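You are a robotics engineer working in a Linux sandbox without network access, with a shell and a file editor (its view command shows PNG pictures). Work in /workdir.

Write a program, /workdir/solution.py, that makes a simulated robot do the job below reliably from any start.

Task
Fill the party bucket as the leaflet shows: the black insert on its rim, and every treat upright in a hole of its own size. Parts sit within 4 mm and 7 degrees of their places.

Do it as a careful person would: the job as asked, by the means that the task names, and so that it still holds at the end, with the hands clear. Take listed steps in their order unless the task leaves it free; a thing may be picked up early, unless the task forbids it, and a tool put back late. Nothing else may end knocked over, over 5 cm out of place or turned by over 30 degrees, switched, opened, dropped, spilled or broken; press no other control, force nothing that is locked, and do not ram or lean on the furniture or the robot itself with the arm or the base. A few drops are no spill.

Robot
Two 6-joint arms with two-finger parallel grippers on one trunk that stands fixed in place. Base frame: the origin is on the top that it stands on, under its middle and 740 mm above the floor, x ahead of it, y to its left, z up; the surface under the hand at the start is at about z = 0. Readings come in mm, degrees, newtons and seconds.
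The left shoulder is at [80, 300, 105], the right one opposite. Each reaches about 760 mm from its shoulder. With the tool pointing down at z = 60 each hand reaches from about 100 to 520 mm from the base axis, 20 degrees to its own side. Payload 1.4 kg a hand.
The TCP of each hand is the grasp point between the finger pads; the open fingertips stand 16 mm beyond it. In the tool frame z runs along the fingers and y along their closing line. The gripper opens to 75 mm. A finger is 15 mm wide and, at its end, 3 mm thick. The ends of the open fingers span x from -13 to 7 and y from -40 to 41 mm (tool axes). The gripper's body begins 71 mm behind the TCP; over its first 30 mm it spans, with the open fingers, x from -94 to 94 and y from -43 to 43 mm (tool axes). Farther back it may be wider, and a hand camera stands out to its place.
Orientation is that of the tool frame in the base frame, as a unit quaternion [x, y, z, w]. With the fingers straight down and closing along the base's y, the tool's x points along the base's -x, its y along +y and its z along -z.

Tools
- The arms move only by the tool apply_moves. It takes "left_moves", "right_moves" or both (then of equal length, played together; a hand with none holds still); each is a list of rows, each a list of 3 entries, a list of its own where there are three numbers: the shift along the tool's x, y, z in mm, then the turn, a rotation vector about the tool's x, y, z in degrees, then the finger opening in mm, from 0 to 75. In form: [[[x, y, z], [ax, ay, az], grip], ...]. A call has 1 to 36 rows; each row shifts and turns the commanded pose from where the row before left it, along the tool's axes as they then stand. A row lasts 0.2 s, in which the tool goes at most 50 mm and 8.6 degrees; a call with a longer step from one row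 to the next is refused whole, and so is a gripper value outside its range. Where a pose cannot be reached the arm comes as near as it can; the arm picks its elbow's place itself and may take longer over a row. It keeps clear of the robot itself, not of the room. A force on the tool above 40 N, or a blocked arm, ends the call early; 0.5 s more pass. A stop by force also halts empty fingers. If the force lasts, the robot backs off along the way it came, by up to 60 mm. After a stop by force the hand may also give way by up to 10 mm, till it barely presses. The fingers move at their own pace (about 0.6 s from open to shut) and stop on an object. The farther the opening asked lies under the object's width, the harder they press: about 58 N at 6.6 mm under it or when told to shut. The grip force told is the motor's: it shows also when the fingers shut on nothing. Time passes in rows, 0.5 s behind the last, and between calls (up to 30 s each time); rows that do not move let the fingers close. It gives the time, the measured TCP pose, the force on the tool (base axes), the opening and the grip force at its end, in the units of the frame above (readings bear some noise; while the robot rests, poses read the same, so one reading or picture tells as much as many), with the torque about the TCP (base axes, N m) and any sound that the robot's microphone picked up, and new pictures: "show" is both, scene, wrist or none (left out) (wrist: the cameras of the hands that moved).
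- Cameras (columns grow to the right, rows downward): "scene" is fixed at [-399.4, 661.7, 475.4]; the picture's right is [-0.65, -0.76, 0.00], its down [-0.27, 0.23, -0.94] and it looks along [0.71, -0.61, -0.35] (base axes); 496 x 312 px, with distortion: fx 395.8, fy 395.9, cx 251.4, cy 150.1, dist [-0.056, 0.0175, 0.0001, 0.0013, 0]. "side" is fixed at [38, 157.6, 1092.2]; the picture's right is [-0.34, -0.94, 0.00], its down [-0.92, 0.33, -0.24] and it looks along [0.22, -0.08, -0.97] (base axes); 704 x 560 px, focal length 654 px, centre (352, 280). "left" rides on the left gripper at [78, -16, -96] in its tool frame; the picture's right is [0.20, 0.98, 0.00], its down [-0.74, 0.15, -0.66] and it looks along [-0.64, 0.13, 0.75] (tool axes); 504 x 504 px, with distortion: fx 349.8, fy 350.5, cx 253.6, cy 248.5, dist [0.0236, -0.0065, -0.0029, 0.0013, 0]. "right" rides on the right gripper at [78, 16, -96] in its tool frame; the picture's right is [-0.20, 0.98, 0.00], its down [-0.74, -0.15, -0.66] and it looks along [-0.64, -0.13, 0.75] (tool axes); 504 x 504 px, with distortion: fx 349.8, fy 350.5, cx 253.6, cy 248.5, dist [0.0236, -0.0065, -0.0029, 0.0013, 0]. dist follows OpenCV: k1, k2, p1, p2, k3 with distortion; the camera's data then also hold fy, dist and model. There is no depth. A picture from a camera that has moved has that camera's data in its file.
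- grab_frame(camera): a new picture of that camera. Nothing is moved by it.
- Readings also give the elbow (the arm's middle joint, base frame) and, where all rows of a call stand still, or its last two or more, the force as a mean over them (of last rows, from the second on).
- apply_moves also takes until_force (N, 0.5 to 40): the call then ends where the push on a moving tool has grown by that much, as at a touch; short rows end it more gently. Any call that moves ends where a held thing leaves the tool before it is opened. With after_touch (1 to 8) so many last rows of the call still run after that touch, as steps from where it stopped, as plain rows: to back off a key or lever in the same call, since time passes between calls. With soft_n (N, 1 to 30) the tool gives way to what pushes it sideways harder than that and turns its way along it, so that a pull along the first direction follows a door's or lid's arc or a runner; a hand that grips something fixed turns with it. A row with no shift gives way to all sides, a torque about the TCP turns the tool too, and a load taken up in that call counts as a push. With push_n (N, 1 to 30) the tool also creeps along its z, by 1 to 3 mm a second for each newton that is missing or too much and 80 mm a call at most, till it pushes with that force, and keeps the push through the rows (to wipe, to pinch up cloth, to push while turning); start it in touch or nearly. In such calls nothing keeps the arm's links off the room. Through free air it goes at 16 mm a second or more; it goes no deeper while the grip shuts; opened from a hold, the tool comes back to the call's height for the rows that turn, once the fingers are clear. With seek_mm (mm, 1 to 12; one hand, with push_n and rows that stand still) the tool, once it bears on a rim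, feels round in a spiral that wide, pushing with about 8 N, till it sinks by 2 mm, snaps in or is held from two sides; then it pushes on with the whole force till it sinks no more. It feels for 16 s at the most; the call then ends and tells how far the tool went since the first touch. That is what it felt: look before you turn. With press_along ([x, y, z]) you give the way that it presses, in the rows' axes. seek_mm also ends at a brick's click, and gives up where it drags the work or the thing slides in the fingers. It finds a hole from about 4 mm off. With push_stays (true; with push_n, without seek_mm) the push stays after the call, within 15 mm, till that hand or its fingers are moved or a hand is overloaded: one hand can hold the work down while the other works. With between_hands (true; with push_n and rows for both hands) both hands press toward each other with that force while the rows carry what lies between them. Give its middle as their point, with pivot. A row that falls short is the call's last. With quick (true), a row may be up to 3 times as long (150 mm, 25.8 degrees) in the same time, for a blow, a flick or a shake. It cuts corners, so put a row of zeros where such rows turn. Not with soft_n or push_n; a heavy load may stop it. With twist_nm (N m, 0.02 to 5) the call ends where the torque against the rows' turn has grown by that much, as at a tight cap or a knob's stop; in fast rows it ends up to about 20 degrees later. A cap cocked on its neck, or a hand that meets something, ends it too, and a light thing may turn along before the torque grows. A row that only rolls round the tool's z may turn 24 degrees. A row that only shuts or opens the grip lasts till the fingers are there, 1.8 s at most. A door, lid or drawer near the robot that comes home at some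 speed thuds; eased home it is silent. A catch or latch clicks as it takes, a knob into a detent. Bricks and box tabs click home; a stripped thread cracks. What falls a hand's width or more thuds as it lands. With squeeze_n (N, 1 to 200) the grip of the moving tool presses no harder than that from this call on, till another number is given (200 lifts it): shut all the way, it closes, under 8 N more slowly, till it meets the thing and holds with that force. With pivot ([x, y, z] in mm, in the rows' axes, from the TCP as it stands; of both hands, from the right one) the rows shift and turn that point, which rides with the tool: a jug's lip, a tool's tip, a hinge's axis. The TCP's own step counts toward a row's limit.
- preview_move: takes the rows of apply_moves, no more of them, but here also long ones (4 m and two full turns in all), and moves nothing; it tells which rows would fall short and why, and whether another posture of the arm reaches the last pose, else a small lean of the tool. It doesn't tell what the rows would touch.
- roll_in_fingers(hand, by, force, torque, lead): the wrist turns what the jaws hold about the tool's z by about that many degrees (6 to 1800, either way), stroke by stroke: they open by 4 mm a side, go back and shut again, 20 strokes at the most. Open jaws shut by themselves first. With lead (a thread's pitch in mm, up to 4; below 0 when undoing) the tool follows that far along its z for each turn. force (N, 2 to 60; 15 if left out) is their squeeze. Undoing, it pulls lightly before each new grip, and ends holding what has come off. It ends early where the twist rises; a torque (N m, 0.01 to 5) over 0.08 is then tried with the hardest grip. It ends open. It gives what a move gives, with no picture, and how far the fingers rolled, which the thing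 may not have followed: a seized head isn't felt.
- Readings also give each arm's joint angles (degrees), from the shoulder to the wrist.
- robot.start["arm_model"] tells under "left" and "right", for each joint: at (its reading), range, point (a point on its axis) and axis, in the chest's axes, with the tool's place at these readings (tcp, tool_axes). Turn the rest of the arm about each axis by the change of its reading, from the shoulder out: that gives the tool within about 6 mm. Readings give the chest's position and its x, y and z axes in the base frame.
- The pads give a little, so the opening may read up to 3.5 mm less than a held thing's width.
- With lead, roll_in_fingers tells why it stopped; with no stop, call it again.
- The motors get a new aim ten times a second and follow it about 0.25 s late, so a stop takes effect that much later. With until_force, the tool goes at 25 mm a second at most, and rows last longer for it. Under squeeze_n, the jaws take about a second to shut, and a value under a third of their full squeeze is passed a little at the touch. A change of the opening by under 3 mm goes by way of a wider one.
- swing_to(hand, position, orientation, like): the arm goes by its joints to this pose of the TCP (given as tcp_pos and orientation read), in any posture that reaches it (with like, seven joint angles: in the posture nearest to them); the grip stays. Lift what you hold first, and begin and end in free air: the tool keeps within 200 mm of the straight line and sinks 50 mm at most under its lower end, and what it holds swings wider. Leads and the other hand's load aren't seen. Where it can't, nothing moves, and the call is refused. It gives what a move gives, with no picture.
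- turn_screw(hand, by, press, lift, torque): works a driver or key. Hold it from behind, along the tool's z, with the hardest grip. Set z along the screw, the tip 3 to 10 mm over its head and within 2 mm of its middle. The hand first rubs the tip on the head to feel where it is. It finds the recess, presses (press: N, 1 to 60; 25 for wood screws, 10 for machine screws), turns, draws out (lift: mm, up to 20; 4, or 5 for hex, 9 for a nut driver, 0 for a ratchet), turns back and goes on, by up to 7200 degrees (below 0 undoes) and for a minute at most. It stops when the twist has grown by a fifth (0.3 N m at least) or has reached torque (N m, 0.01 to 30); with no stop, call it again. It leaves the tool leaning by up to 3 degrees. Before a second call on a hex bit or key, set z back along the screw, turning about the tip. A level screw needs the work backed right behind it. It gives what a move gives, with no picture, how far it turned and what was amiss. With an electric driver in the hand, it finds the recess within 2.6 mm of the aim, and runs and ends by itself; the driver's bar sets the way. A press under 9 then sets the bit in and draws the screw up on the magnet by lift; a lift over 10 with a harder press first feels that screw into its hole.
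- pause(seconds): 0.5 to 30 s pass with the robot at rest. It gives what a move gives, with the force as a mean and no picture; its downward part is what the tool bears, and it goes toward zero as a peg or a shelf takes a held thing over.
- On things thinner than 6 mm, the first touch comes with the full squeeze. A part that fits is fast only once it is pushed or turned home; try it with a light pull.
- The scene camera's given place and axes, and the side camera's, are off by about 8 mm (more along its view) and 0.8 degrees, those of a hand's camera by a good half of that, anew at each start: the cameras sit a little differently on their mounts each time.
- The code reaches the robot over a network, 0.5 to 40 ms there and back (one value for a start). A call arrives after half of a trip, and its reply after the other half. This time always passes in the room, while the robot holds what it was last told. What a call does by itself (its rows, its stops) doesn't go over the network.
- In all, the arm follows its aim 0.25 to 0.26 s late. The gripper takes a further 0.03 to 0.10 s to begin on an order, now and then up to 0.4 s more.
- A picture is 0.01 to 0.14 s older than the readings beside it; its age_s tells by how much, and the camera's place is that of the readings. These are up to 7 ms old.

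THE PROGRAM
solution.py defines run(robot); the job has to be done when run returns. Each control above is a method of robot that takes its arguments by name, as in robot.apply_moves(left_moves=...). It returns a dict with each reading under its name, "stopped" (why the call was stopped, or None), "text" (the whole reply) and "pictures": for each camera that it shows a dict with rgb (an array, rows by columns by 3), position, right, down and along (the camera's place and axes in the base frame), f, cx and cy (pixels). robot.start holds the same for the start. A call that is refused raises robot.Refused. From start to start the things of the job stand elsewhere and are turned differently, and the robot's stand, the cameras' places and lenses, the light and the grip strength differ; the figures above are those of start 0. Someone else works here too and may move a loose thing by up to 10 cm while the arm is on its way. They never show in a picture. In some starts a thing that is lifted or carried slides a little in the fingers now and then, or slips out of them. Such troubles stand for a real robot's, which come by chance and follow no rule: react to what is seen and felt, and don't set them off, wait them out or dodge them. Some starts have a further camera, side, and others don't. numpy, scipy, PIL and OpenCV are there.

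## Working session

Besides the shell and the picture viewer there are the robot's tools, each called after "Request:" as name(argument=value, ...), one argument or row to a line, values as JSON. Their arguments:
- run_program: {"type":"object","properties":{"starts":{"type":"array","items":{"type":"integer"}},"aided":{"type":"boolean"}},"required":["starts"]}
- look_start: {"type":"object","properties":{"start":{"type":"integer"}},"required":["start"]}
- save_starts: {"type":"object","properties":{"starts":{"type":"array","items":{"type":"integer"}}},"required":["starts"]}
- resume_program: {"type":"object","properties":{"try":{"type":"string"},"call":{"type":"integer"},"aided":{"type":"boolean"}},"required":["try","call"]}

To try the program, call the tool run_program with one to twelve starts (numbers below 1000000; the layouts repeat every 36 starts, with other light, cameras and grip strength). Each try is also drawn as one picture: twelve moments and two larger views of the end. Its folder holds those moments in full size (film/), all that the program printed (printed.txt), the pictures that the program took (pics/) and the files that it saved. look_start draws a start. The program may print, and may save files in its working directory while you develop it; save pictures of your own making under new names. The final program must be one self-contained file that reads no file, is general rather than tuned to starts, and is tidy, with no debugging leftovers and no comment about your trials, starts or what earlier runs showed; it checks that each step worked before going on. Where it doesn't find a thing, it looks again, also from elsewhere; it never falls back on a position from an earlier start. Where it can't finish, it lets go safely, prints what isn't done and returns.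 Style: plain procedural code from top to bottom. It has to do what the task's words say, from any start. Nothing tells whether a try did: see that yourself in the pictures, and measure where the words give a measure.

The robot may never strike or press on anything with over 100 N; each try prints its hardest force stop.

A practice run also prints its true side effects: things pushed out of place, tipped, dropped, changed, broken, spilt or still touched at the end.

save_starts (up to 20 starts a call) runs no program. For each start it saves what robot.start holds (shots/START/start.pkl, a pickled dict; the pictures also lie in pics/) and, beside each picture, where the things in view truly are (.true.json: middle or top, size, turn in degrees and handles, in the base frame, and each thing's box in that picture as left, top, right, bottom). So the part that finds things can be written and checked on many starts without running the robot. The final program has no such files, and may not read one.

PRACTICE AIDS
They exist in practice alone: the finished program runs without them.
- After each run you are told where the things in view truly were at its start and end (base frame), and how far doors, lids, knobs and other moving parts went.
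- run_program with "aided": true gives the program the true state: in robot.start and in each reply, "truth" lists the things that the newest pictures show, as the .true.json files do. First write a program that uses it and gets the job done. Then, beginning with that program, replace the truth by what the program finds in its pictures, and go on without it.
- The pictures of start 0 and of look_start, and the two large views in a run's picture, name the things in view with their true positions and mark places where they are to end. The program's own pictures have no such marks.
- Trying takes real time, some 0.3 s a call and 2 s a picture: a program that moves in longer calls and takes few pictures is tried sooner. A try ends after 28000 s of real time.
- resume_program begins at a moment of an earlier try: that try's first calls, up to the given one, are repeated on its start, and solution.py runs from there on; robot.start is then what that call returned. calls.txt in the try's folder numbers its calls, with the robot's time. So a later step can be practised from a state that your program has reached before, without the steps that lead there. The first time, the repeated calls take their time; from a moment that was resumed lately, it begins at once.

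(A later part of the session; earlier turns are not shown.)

View /workdir/pics/m_scene0.png

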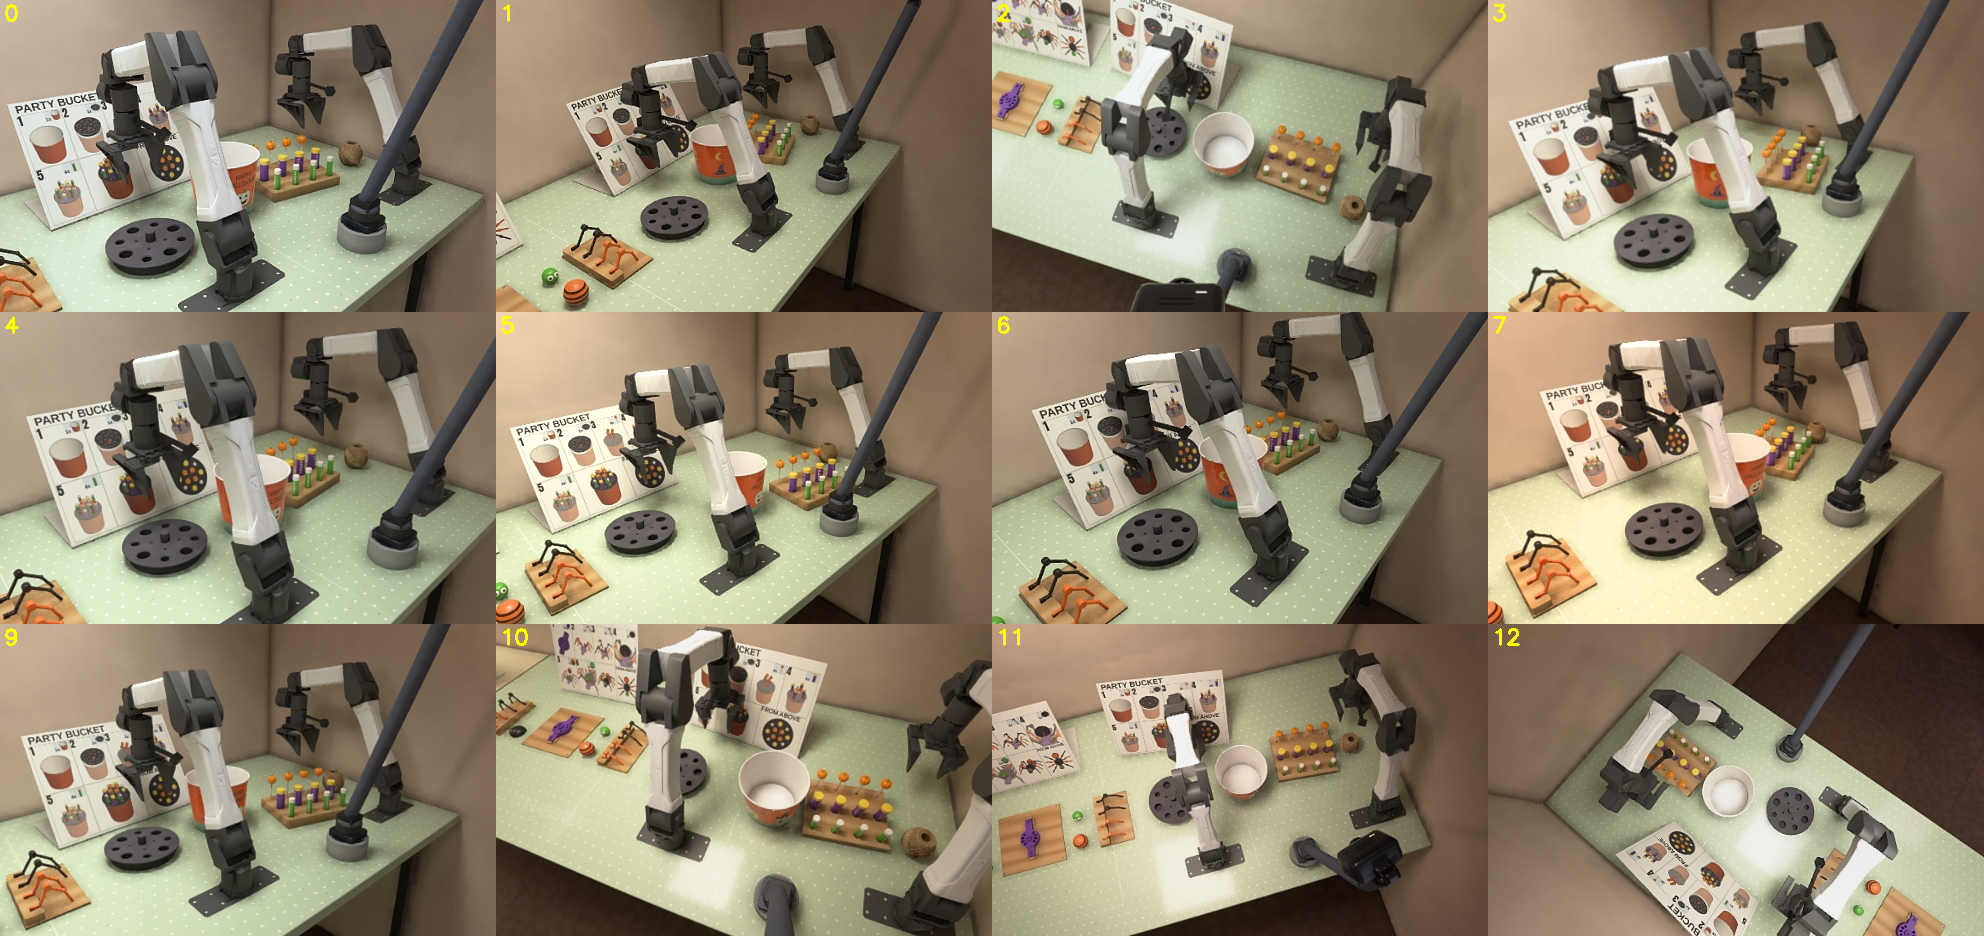

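View /workdir/pics/m_scene1.png

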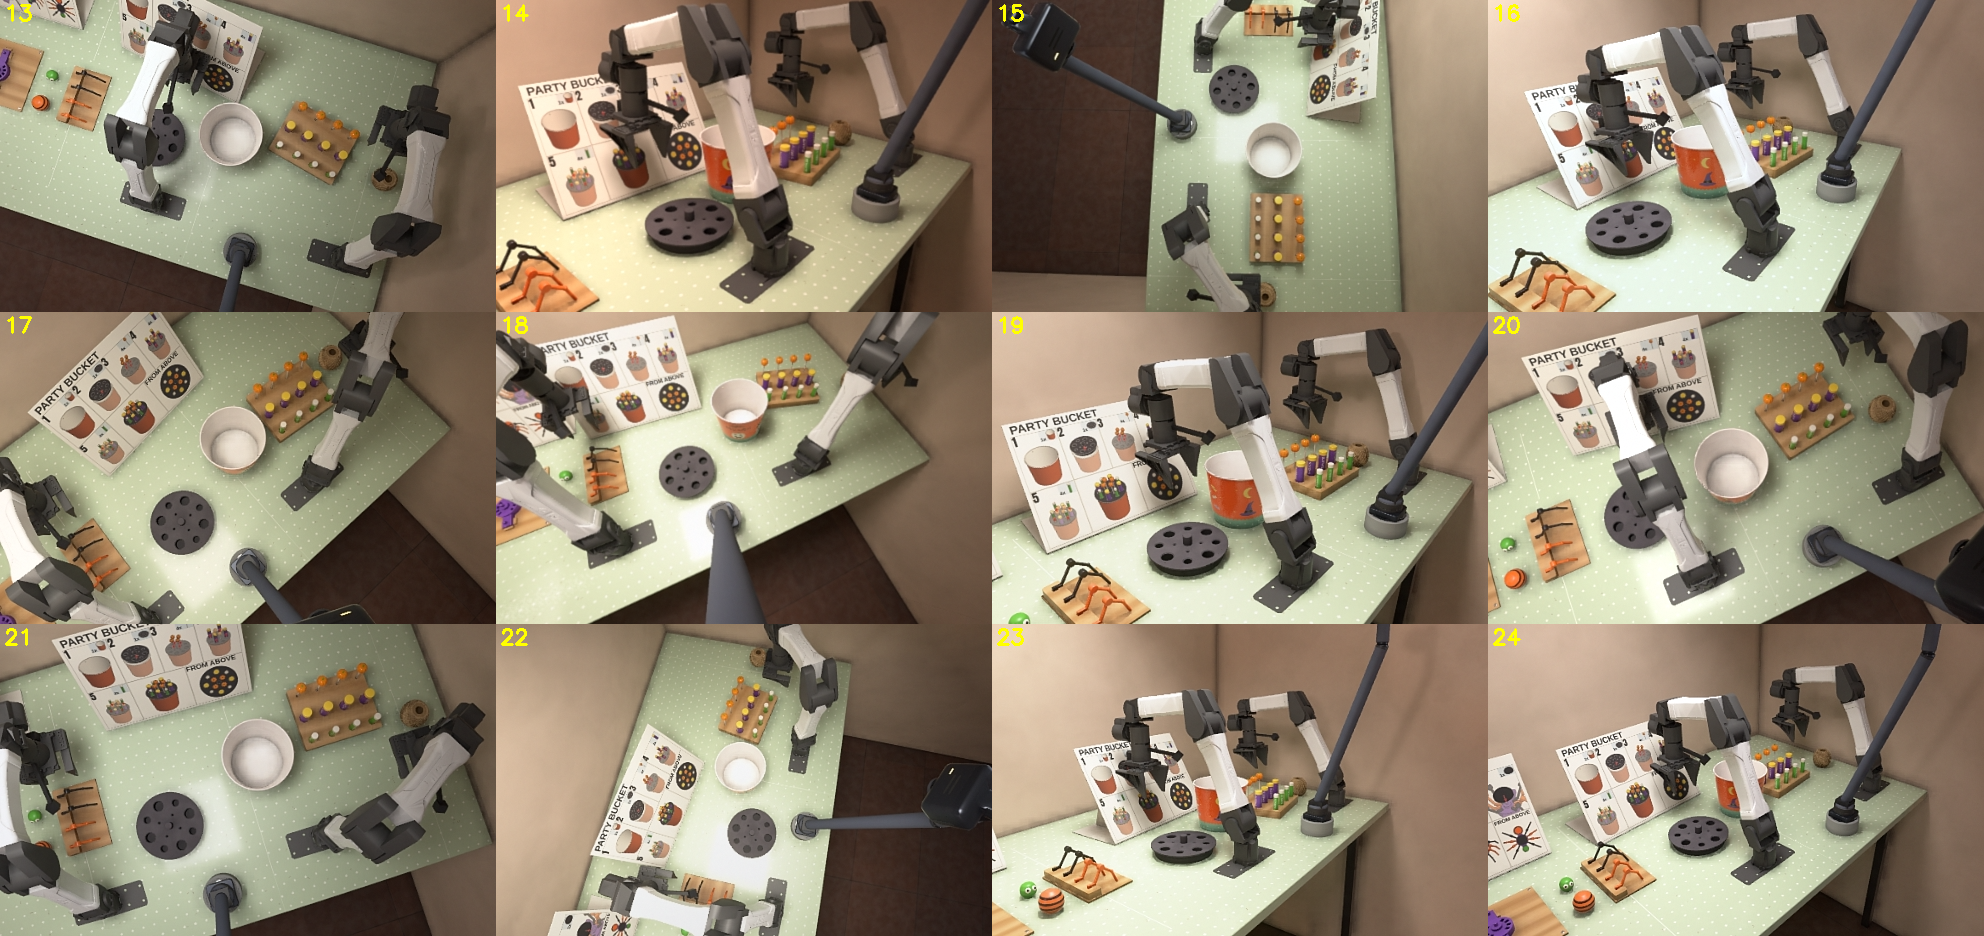

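View /workdir/pics/m_scene2.png

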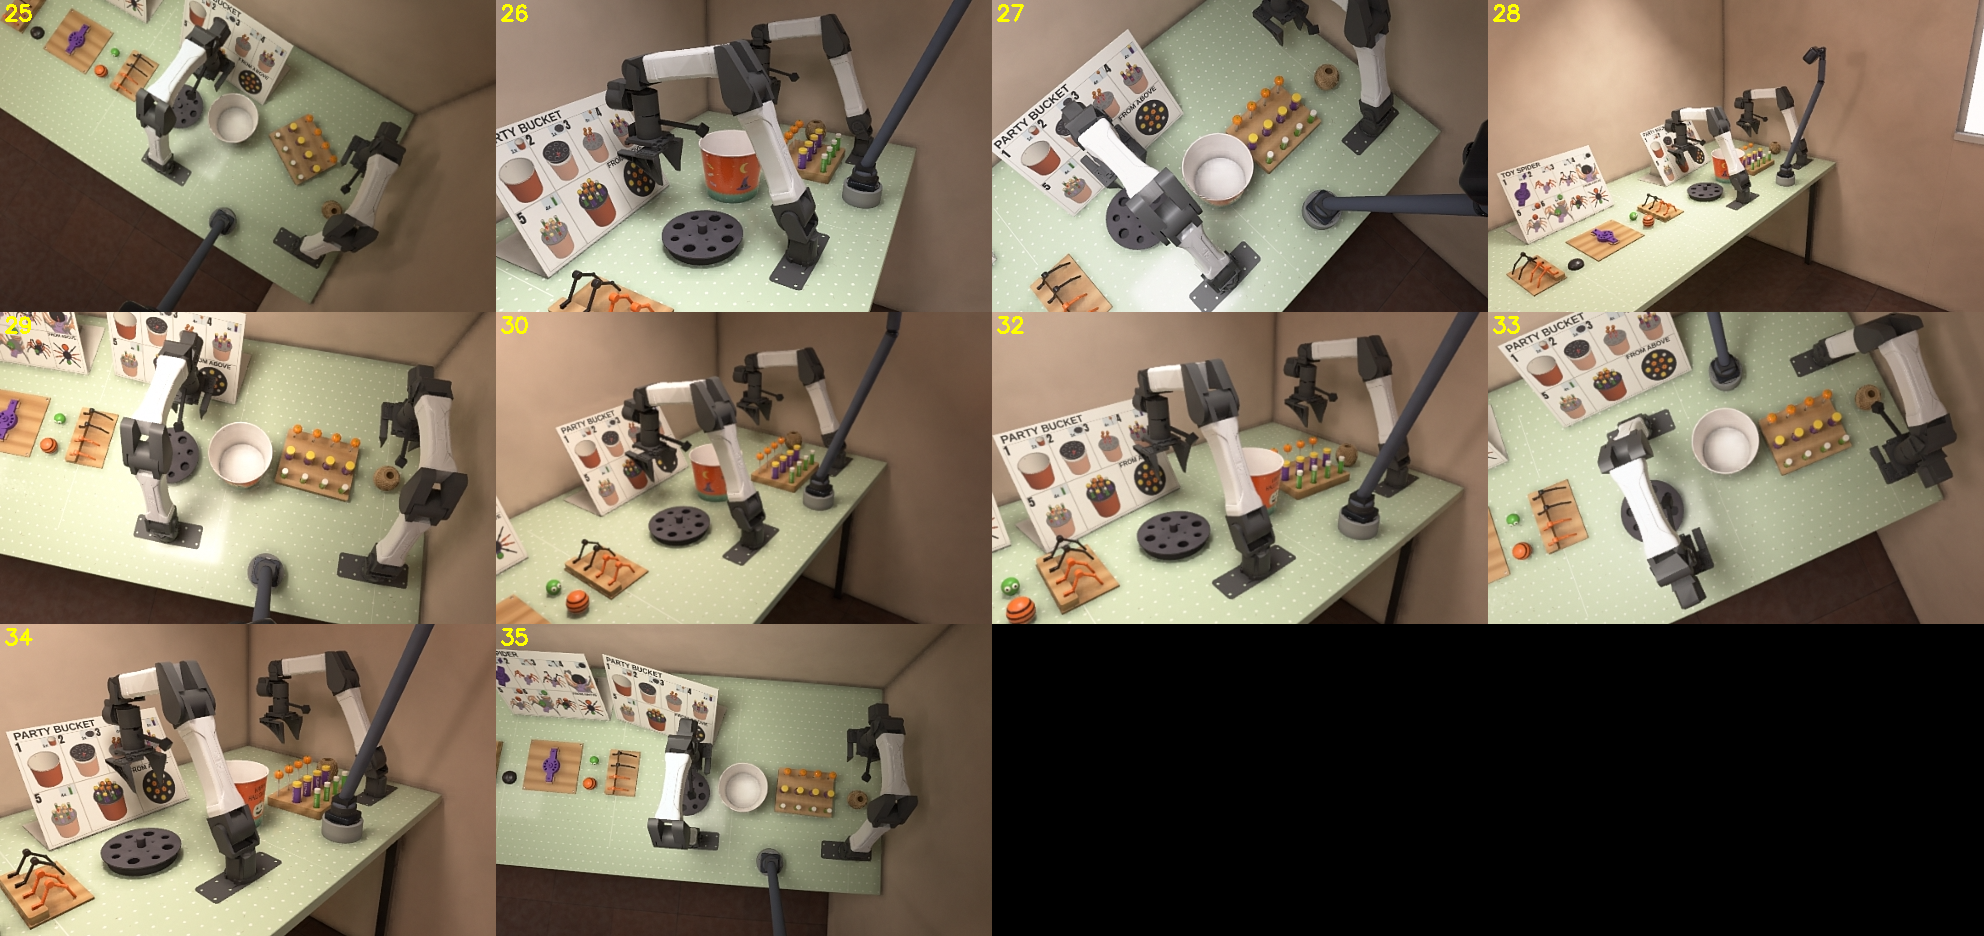

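View /workdir/pics/m_side1.png

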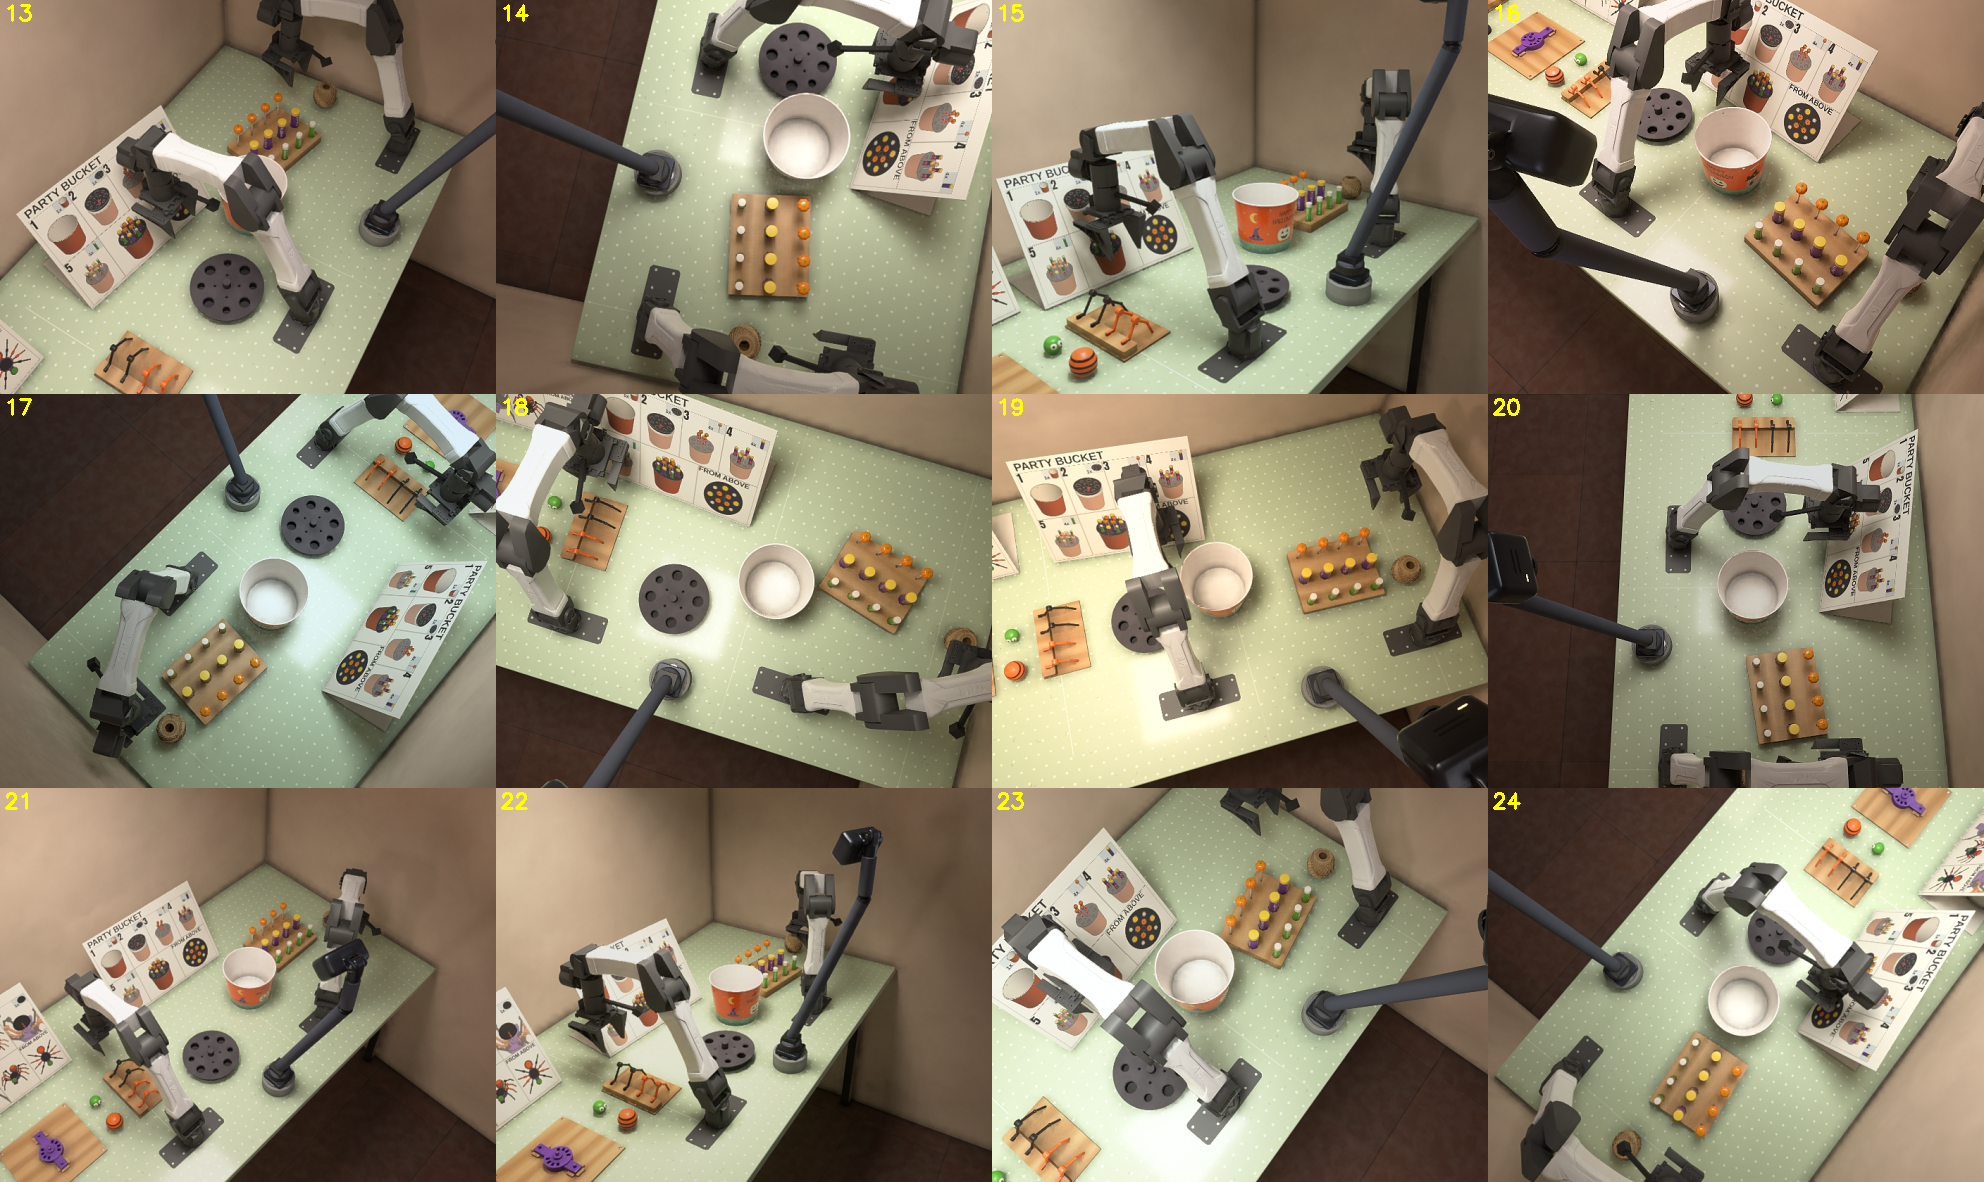

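Request:
look_start(
  start=33,
)

```text
t: 0.0
left_tcp_pos: [398.8, 297.8, 118.5]
left_orientation: [-0.001, 1.0, 0.0, -0.008]
left_wrist_force: [0.8, 0.6, 0.2]
left_wrist_torque: [0.0, 0.02, 0.01]
left_finger_gap: 75.2
left_gripper_force: 0.0
left_joint angles: [0.3, 25.8, 0.0, 74.5, 80.6, 90.0, 0.4]
left_elbow: [193.1, 299.3, 343.9]
right_tcp_pos: [398.1, -296.8, 120.6]
right_orientation: [-0.001, 1.0, 0.003, -0.014]
right_wrist_force: [0.9, 0.2, -0.1]
right_wrist_torque: [0.03, 0.02, 0.0]
right_finger_gap: 74.8
right_gripper_force: 0.1
right_joint angles: [0.4, 26.3, 0.0, 73.4, 81.9, 89.7, 0.3]
right_elbow: [197.7, -299.9, 343.4]
chest position: [0.1, -0.1, 105.1]
chest axes: [[1.0, 0.0, 0.0], [0.0, 1.0, 0.0], [0.0, 0.0, 1.0]]
pictures: runs/003_start33/pics/000_scene.png, runs/003_start33/pics/000_right.png, runs/003_start33/pics/000_left.png, runs/003_start33/pics/000_side.png
```

```bash
mkdir -p /workdir/dev && cd /workdir && cat > dev/kin.py <<'E'
import numpy as np, pickle
from scipy.spatial.transform import Rotation as Rot
def rot(axis, deg):
    return Rot.from_rotvec(np.asarray(axis,float)/np.linalg.norm(axis)*np.radians(deg)).as_matrix()
def make(start, side):
    m=start['arm_model'][side]; idx=[0,1,3,4,5,6]
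    c=np.array([0,0,105.])
    return dict(at=np.array(m['at'])[idx], rng=np.array(m['range'])[idx], pt=np.array(m['point'])[idx]+c, ax=np.array(m['axis'])[idx], tcp=np.array(m['tcp'])+c, R=np.array(m['tool_axes']).T)
def fk(m,q):
    R=np.eye(3);t=np.zeros(3);pts=[];axs=[]
    for i in range(6):
        pts.append(R@m['pt'][i]+t);axs.append(R@m['ax'][i])
        Ri=rot(m['ax'][i],q[i]-m['at'][i])
        t=t+R@(m['pt'][i]-Ri@m['pt'][i]);R=R@Ri
    return R@m['tcp']+t,R@m['R'],np.array(pts),np.array(axs)
if __name__=='__main__':
    np.set_printoptions(precision=2,suppress=True,linewidth=150)
    for s in [0,1,15,17,33,35]:
        st=pickle.load(open(f'shots/{s}/start.pkl','rb'))
        for side in ['left','right']:
            m=make(st,side)
            p,R,pts,axs=fk(m,[0,0,90,90,90,0])
            print(s,side,p,R.ravel(),'\n',pts.ravel(),'\n',axs.ravel())
            pic=st['pictures'][side]; Rt=Rot.from_quat(st[side+'_orientation']).as_matrix()
            print('   cam',Rt.T@(pic['position']-st[side+'_tcp_pos']),Rt.T@pic['right'],Rt.T@pic['along'],pic['f'],pic['cx'],pic['cy'],pic['dist'])
E
python3 dev/kin.py; python3 - <<'E'
import cv2
a=cv2.imread('/workdir/shots/16/pics/000_side.png')
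b=cv2.imread('/workdir/shots/26/pics/000_scene.png')
cv2.imwrite('/workdir/pics/z.png',cv2.resize(a[0:330,180:600],None,fx=3,fy=3,interpolation=cv2.INTER_CUBIC))
E
```

```text
0 left [280.98 299.97 188.67] [-1.  0.  0.  0.  1. -0. -0. -0. -1.] 
 [ 60.   300.    64.1   80.   299.93 105.    79.99 299.99 368.99 325.   299.97 429.   364.49 300.02 355.03 325.03 299.98 319.67] 
 [ 0.  0. -1.  0.  1.  0.  0.  1.  0.  0.  1.  0.  1. -0. -0. -0.  0.  1.]
   cam [ 79.05 -16.49 -96.97] [0.2  0.98 0.  ] [-0.64  0.13  0.75] 349.8 253.6 248.5 [ 0.02 -0.01 -0.    0.    0.  ]
0 right [ 281.03 -299.97  188.82] [-1. -0.  0. -0.  1.  0. -0.  0. -1.] 
 [  60.   -300.     64.1    80.   -299.94  105.     80.01 -299.96  369.04  324.99 -299.92  429.09  364.45 -299.98  355.1   324.95 -299.94  319.74] 
 [ 0.  0.  1. -0.  1.  0. -0.  1. -0. -0.  1. -0. -1. -0. -0.  0.  0. -1.]
   cam [ 79.66  17.24 -95.29] [-0.2   0.98  0.  ] [-0.64 -0.13  0.75] 349.8 253.6 248.5 [ 0.02 -0.01 -0.    0.    0.  ]
1 left [280.94 299.99 188.68] [-1. -0. -0. -0.  1. -0.  0. -0. -1.] 
 [ 60.   300.    64.1   80.   299.93 105.    79.96 299.99 369.06 325.02 299.96 429.03 364.48 300.01 355.05 325.   300.01 319.69] 
 [ 0.  0. -1. -0.  1.  0. -0.  1. -0. -0.  1. -0.  1.  0. -0.  0.  0.  1.]
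   cam [ 78.32 -15.74 -97.  ] [ 0.2   0.98 -0.  ] [-0.64  0.14  0.75] 349.8 253.6 248.5 [ 0.02 -0.01 -0.    0.    0.  ]
1 right [ 281.02 -300.    188.76] [-1.  0. -0.  0.  1. -0.  0.  0. -1.] 
 [  60.   -300.     64.1    80.   -300.02  105.     80.   -299.99  369.04  324.98 -299.93  429.05  364.5  -300.05  355.04  324.98 -300.01  319.69] 
 [ 0.  0.  1.  0.  1.  0.  0.  1. -0.  0.  1. -0. -1.  0.  0. -0. -0. -1.]
   cam [ 78.32  17.34 -95.31] [-0.2   0.98 -0.  ] [-0.64 -0.13  0.75] 349.8 253.6 248.5 [ 0.02 -0.01 -0.    0.    0.  ]
15 left [280.98 299.96 188.71] [-1.  0.  0. -0.  1. -0. -0. -0. -1.] 
 [ 60.   300.    64.1   80.   299.93 105.    79.96 299.96 369.02 324.96 299.99 429.04 364.51 300.03 355.1  324.98 299.97 319.72] 
 [ 0.  0. -1. -0.  1.  0. -0.  1.  0. -0.  1. -0.  1.  0.  0. -0.  0.  1.]
   cam [ 78.45 -16.09 -96.73] [ 0.2   0.98 -0.  ] [-0.64  0.14  0.75] 349.8 253.6 248.5 [ 0.02 -0.01 -0.    0.    0.  ]
15 right [ 281.04 -299.94  188.76] [-1.  0.  0.  0.  1. -0. -0. -0. -1.] 
 [  60.   -300.     64.1    79.96 -300.    105.     79.95 -300.    369.06  325.02 -300.    429.04  364.53 -299.99  355.12  325.06 -299.99  319.73] 
 [ 0.  0.  1.  0.  1.  0.  0.  1.  0.  0.  1.  0. -1.  0. -0.  0. -0. -1.]
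   cam [ 78.08  17.33 -95.74] [-0.2   0.98 -0.  ] [-0.64 -0.13  0.75] 349.8 253.6 248.5 [ 0.02 -0.01 -0.    0.    0.  ]
17 left [280.94 300.04 188.73] [-1. -0. -0. -0.  1.  0.  0.  0. -1.] 
 [ 60.   300.    64.1   80.   300.01 105.    80.02 299.92 369.07 324.99 299.99 429.04 364.45 299.99 355.05 324.97 300.02 319.71] 
 [ 0.  0. -1. -0.  1.  0. -0.  1. -0. -0.  1.  0.  1.  0. -0.  0. -0.  1.]
   cam [ 77.38 -15.94 -96.84] [ 0.2   0.98 -0.  ] [-0.64  0.13  0.75] 349.8 253.6 248.5 [ 0.02 -0.01 -0.    0.    0.  ]
17 right [ 280.93 -300.04  188.78] [-1. -0.  0. -0.  1.  0.  0.  0. -1.] 
 [  60.   -300.     64.1    79.99 -300.02  105.     79.93 -299.97  369.03  325.01 -299.95  429.02  364.49 -299.95  355.07  324.94 -300.    319.71] 
 [ 0.  0.  1.  0.  1.  0.  0.  1. -0.  0.  1.  0. -1.  0. -0.  0.  0. -1.]
   cam [ 76.73  15.59 -95.46] [-0.2   0.98  0.  ] [-0.64 -0.13  0.75] 349.8 253.6 248.5 [ 0.02 -0.01 -0.    0.    0.  ]
33 left [280.98 300.04 188.71] [-1.  0. -0.  0.  1. -0.  0. -0. -1.] 
 [ 60.   300.    64.1   80.   300.02 105.    79.95 300.   369.01 324.97 299.99 429.04 364.45 300.02 355.05 325.   300.06 319.72] 
 [ 0.  0. -1. -0.  1.  0. -0.  1. -0. -0.  1.  0.  1.  0. -0.  0.  0.  1.]
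   cam [ 78.19 -17.15 -96.56] [ 0.2   0.98 -0.  ] [-0.64  0.13  0.75] 349.8 253.6 248.5 [ 0.02 -0.01 -0.    0.    0.  ]
33 right [ 281.01 -299.96  188.7 ] [-1. -0. -0. -0.  1.  0.  0. -0. -1.] 
 [  60.   -300.     64.1    80.   -299.93  105.     79.97 -299.99  368.99  324.98 -300.01  428.99  364.5  -299.96  355.04  325.05 -299.97  319.75] 
 [ 0.  0.  1. -0.  1.  0. -0.  1. -0. -0.  1. -0. -1. -0. -0. -0.  0. -1.]
   cam [ 79.27  15.64 -95.43] [-0.2   0.98 -0.  ] [-0.64 -0.13  0.75] 349.8 253.6 248.5 [ 0.02 -0.01 -0.    0.    0.  ]
35 left [280.98 300.03 188.8 ] [-1. -0.  0. -0.  1. -0. -0. -0. -1.] 
 [ 60.   300.    64.1   80.   299.95 105.    79.96 300.01 369.03 325.   300.   429.04 364.46 299.99 355.04 324.96 300.05 319.8 ] 
 [ 0.  0. -1. -0.  1.  0. -0.  1.  0. -0.  1.  0.  1.  0.  0. -0.  0.  1.]
   cam [ 77.84 -16.69 -96.84] [0.2  0.98 0.  ] [-0.64  0.13  0.75] 349.8 253.6 248.5 [ 0.02 -0.01 -0.    0.    0.  ]
35 right [ 280.98 -300.04  188.76] [-1. -0.  0. -0.  1. -0. -0. -0. -1.] 
 [  60.   -300.     64.1    80.   -299.93  105.     80.   -299.98  369.08  325.01 -300.01  429.01  364.51 -300.05  355.09  324.99 -300.01  319.76] 
 [ 0.  0.  1.  0.  1.  0.  0.  1. -0.  0.  1. -0. -1.  0. -0.  0. -0. -1.]
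   cam [ 77.6   14.89 -95.31] [-0.2   0.98  0.  ] [-0.64 -0.13  0.75] 349.8 253.6 248.5 [ 0.02 -0.01 -0.    0.    0.  ]
```

View /workdir/pics/z.png

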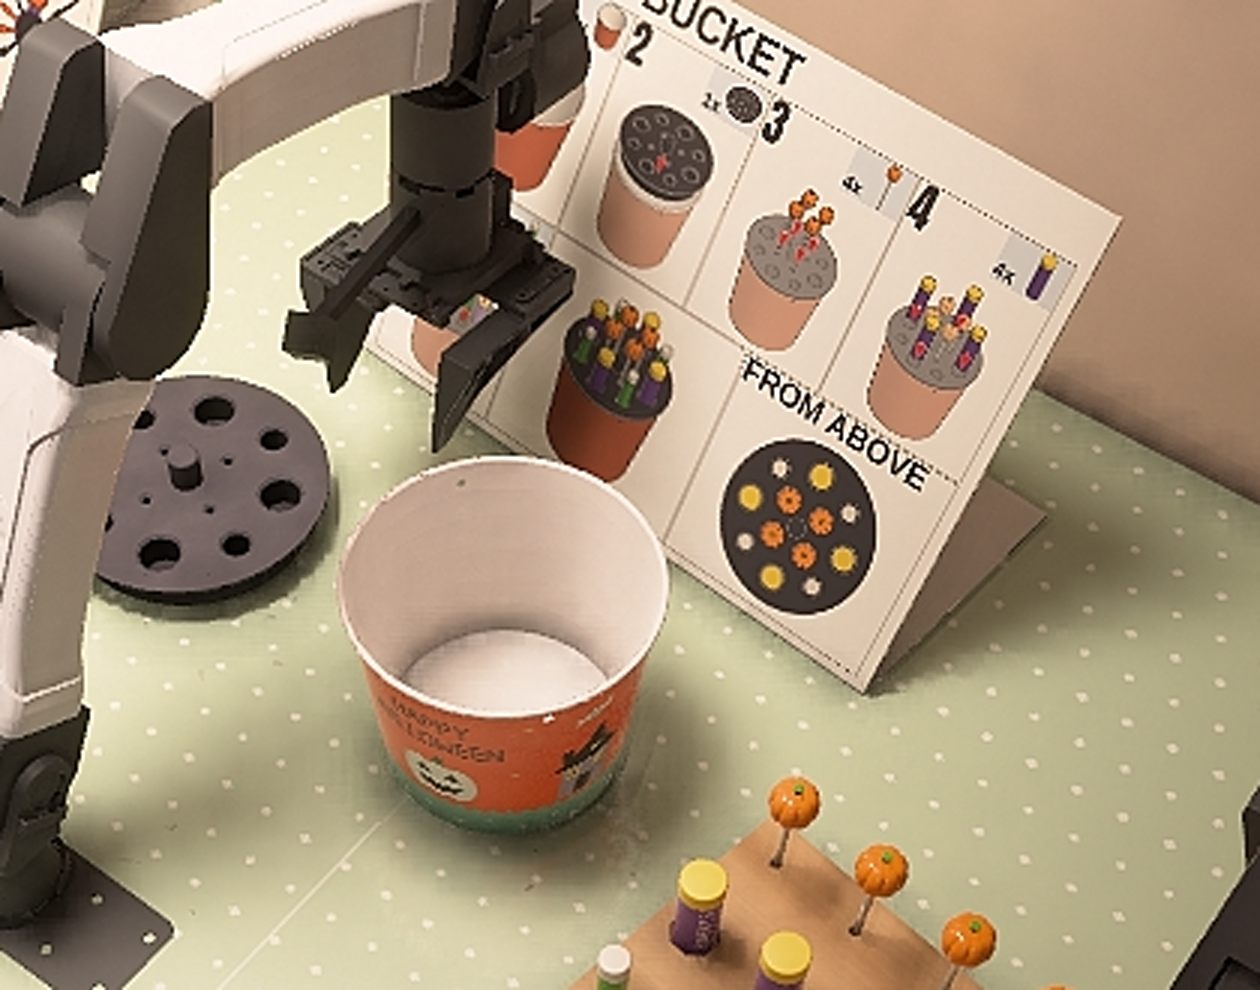

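```bash
cd /workdir && cat > dev/xlib.py <<'E'
import numpy as np, pickle, time, os
from scipy.spatial.transform import Rotation as Rot
np.set_printoptions(precision=2,suppress=True,linewidth=170)
LOG=[]
def tool_R(az, lean):
    a=np.radians(az); l=np.radians(lean)
    u=np.array([np.cos(a),np.sin(a),0]); z=u*np.sin(l)+np.array([0,0,-np.cos(l)])
    y=np.array([-np.sin(a),np.cos(a),0]); return np.column_stack([np.cross(y,z),y,z])
def pose(r,side):
    return np.array(r[side+'_tcp_pos'],float), Rot.from_quat(r[side+'_orientation']).as_matrix()
def rows_between(p0,R0,p1,R1,grip,step=35,ang=7,nmin=1):
    rv=Rot.from_matrix(R0.T@R1).as_rotvec()
    n=max(nmin,int(np.ceil(np.linalg.norm(p1-p0)/step)),int(np.ceil(np.degrees(np.linalg.norm(rv))/ang)))
    rows=[]
    for k in range(n):
        Rk=R0@Rot.from_rotvec(rv*k/n).as_matrix()
        rows.append([list(map(float,Rk.T@(p1-p0)/n)),list(map(float,np.degrees(rv)/n)),float(grip)])
    return rows
def call(robot,side,rows,tag='',**kw):
    r=robot.apply_moves(**{side+'_moves':rows},**kw)
    LOG.append(dict(tag=tag,side=side,rows=rows,kw=kw,r=r))
    return r
def save():
    pickle.dump(LOG,open('log.pkl','wb'))
E
cat > dev/x1.py <<'E'
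def run(robot):
    st=robot.start
    print(os.getcwd(), st.keys()); print(st.get('truth'))
    cmd={s:pose(st,s) for s in ('left','right')}
    def go(side,p,az,lean,grip=75,show='wrist',tag='',**kw):
        p=np.array(p,float);R=tool_R(az,lean)
        rows=rows_between(*cmd[side],p,R,grip)
        r=call(robot,side,rows,tag,show=show,**kw); cmd[side]=(p,R)
        pm,Rm=pose(r,side)
        print(tag,side,'t',r['t'],'want',p,az,lean,'err',pm-p,np.degrees(Rot.from_matrix(Rm@R.T).as_rotvec()),'q',r[side+'_joint angles'],'F',r[side+'_wrist_force'],r['stopped'])
        return r
    for i in range(3):
        r=call(robot,'right',[[[0,0,0],[0,0,0],75]],'zero',show='none'); print(r['t'],r['right_tcp_pos'],r['right_joint angles'])
    print(r['text'])
    go('left',(300,330,150),10,0,tag='a')
    go('left',(261,354,120),15,0,tag='b')
    go('left',(261,354,75),15,0,tag='c')
    go('left',(261,354,75),15,20,tag='d')
    go('left',(261,354,130),15,20,tag='e')
    go('left',(280,300,230),-10,20,tag='f')
    go('left',(310,128,230),-35,20,tag='g')
    go('left',(310,128,190),-35,10,tag='h')
    go('left',(300,330,200),0,10,tag='i')
    go('right',(380,-200,160),20,0,tag='j')
    go('right',(330,-120,160),35,0,tag='k')
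    go('right',(330,-120,160),35,25,tag='l')
    go('right',(355,-205,130),20,25,tag='m')
    for g in (50,30,15,0,75):
        go('right',(355,-205,130),20,25,grip=g,show='none',tag='grip')
        r=go('right',(355,-205,130),20,25,grip=g,tag='grip%d'%g); print(r['right_finger_gap'])
    print(r['text']); print(r.get('truth'))
    # small steps
    p=np.array([355,-205,130.])
    for ax in range(3):
        for sgn in (1,-1):
            for i in range(8):
                p[ax]+=sgn*1.0
                go('right',p,20,25,show='none',tag='step')
    save()
E
cat dev/xlib.py dev/x1.py > solution.py
```

```text
(no output)
```

Request:
run_program(
  starts=[0],
  aided=true,
)

```text
start 0: the program ran to its end; ended at 63 s after 74 calls; force stops 0; side effects: none; picture: runs/004_start0/film.png
truly, at the start (base frame, mm): party bucket middle [310.0, 128.0, 72.0], turned 179.0 degrees; treat insert middle [261.0, 354.0, 25.0], turned -80.0 degrees; sweet tube middle [325.0, -22.0, 45.0], turned 46.0 degrees; sweet tube middle [313.0, -79.0, 45.0], turned 83.0 degrees; sweet tube middle [302.0, -136.0, 45.0], turned 120.0 degrees; sweet tube middle [290.0, -192.0, 45.0], turned 157.0 degrees; bubble tube middle [262.0, -9.0, 43.0], turned -102.0 degrees; bubble tube middle [251.0, -66.0, 43.0], turned -65.0 degrees; bubble tube middle [239.0, -123.0, 43.0], turned -28.0 degrees; bubble tube middle [227.0, -180.0, 43.0], turned 9.0 degrees; pumpkin lollipop middle [387.0, -36.0, 54.0], turned -166.0 degrees; pumpkin lollipop middle [377.0, -93.0, 54.0], turned -129.0 degrees; pumpkin lollipop middle [366.0, -149.0, 54.0], turned -92.0 degrees; pumpkin lollipop middle [355.0, -205.0, 54.0], turned -55.0 degrees; ball of twine middle [271.0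, -342.0, 36.0], turned -78.0 degrees; leaflet middle [581.0, 288.0, 133.0], turned -86.0 degrees
truly, at the end (base frame, mm): party bucket middle [310.0, 128.0, 72.0], turned 179.0 degrees; treat insert middle [351.0, 349.0, 25.0], turned -81.0 degrees; sweet tube middle [325.0, -22.0, 45.0], turned 46.0 degrees; sweet tube middle [313.0, -79.0, 45.0], turned 83.0 degrees; sweet tube middle [302.0, -136.0, 45.0], turned 120.0 degrees; sweet tube middle [290.0, -192.0, 45.0], turned 157.0 degrees; bubble tube middle [262.0, -9.0, 43.0], turned -102.0 degrees; bubble tube middle [251.0, -66.0, 43.0], turned -65.0 degrees; bubble tube middle [239.0, -123.0, 43.0], turned -28.0 degrees; bubble tube middle [227.0, -180.0, 43.0], turned 9.0 degrees; pumpkin lollipop middle [387.0, -36.0, 54.0], turned -166.0 degrees; pumpkin lollipop middle [377.0, -93.0, 54.0], turned -129.0 degrees; pumpkin lollipop middle [366.0, -149.0, 54.0], turned -92.0 degrees; pumpkin lollipop middle [355.0, -205.0, 54.0], turned -55.0 degrees; treat block middle [307.0, -107.0, 13.0], turned -102.0 degrees; ball of twine middle [271.0, -342.0, 36.0], turned -78.0 degrees
25 err [ 1.1 -6.1 -5.9] [-0.15 -0.31 -1.54] q [16.6, -5.5, 0.0, 110.8, 49.6, 89.4, -1.8] F [0.8, 0.8, 1.4] None
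step right t 52.6 want [ 355. -205.  132.] 20 25 err [-0.1 -6.7 -6.9] [-0.21  0.04 -1.54] q [16.6, -5.5, 0.0, 110.7, 49.9, 89.4, -1.8] F [-0.1, 0.8, -1.0] None
step right t 53.4 want [ 355. -205.  133.] 20 25 err [ 0.4 -7.  -6.9] [-0.21  0.04 -1.54] q [16.5, -5.5, 0.0, 110.5, 50.1, 89.4, -1.9] F [0.3, 0.2, -1.0] None
step right t 54.1 want [ 355. -205.  134.] 20 25 err [ 0.4 -7.  -7.9] [-0.21  0.04 -1.54] q [16.5, -5.5, 0.0, 110.5, 50.1, 89.4, -1.9] F [0.0, 0.8, 0.4] None
step right t 54.8 want [ 355. -205.  135.] 20 25 err [ 0.1 -6.6 -7.4] [-0.21  0.04 -1.54] q [16.6, -5.5, 0.0, 110.1, 50.5, 89.4, -1.8] F [-0.3, 0.3, -0.3] None
step right t 55.5 want [ 355. -205.  136.] 20 25 err [ 1.3 -6.7 -6.5] [-0.06 -0.18 -1.51] q [16.5, -5.5, 0.0, 109.7, 50.7, 89.4, -1.9] F [-0.7, -0.1, -0.2] None
step right t 56.3 want [ 355. -205.  137.] 20 25 err [ 0.2 -7.2 -7.3] [-0.32  0.02 -1.57] q [16.5, -5.6, 0.0, 109.7, 50.9, 89.4, -1.9] F [-0.3, 1.0, -0.6] None
step right t 57.0 want [ 355. -205.  138.] 20 25 err [ 0.1 -7.3 -7.4] [-0.21  0.04 -1.54] q [16.5, -5.6, 0.0, 109.5, 51.2, 89.3, -1.9] F [-2.1, -0.2, -2.1] None
step right t 57.7 want [ 355. -205.  137.] 20 25 err [ 0.1 -7.2 -5.8] [-0.3  -0.09 -1.57] q [16.5, -5.6, 0.0, 109.4, 51.3, 89.4, -1.9] F [0.2, 0.9, 0.3] None
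step right t 58.5 want [ 355. -205.  136.] 20 25 err [ 0.3 -7.1 -5.1] [-0.3  -0.09 -1.57] q [16.5, -5.6, 0.0, 109.4, 51.1, 89.4, -1.9] F [0.3, 0.2, -0.4] None
step right t 59.2 want [ 355. -205.  135.] 20 25 err [ 0.7 -7.  -4.9] [-0.17 -0.2  -1.53] q [16.5, -5.6, 0.0, 109.7, 50.8, 89.4, -1.9] F [0.2, 0.1, 1.6] None
step right t 59.9 want [ 355. -205.  134.] 20 25 err [ 0.2 -7.5 -5.2] [-0.3  -0.09 -1.57] q [16.4, -5.7, 0.0, 110.1, 50.6, 89.3, -2.0] F [0.5, 0.6, 1.2] None
step right t 60.7 want [ 355. -205.  133.] 20 25 err [ 0.4 -7.1 -4.1] [-0.19 -0.21 -1.42] q [16.5, -5.7, 0.0, 110.1, 50.5, 89.3, -2.0] F [2.0, 0.2, 1.3] None
step right t 61.4 want [ 355. -205.  132.] 20 25 err [ 0.5 -7.4 -4.6] [-0.17 -0.2  -1.53] q [16.4, -5.7, 0.0, 110.3, 50.3, 89.3, -2.0] F [0.9, 0.1, 0.6] None
step right t 62.1 want [ 355. -205.  131.] 20 25 err [ 1.2 -7.2 -3.3] [-0.17 -0.32 -1.42] q [16.5, -5.7, 0.0, 110.3, 50.1, 89.3, -2.0] F [-1.3, -0.9, 0.4] None
step right t 62.9 want [ 355. -205.  130.] 20 25 err [ 0.9 -7.3 -3.4] [-0.15 -0.31 -1.54] q [16.4, -5.7, 0.0, 110.5, 49.9, 89.3, -2.0] F [-0.8, -0.2, 0.1] None
```

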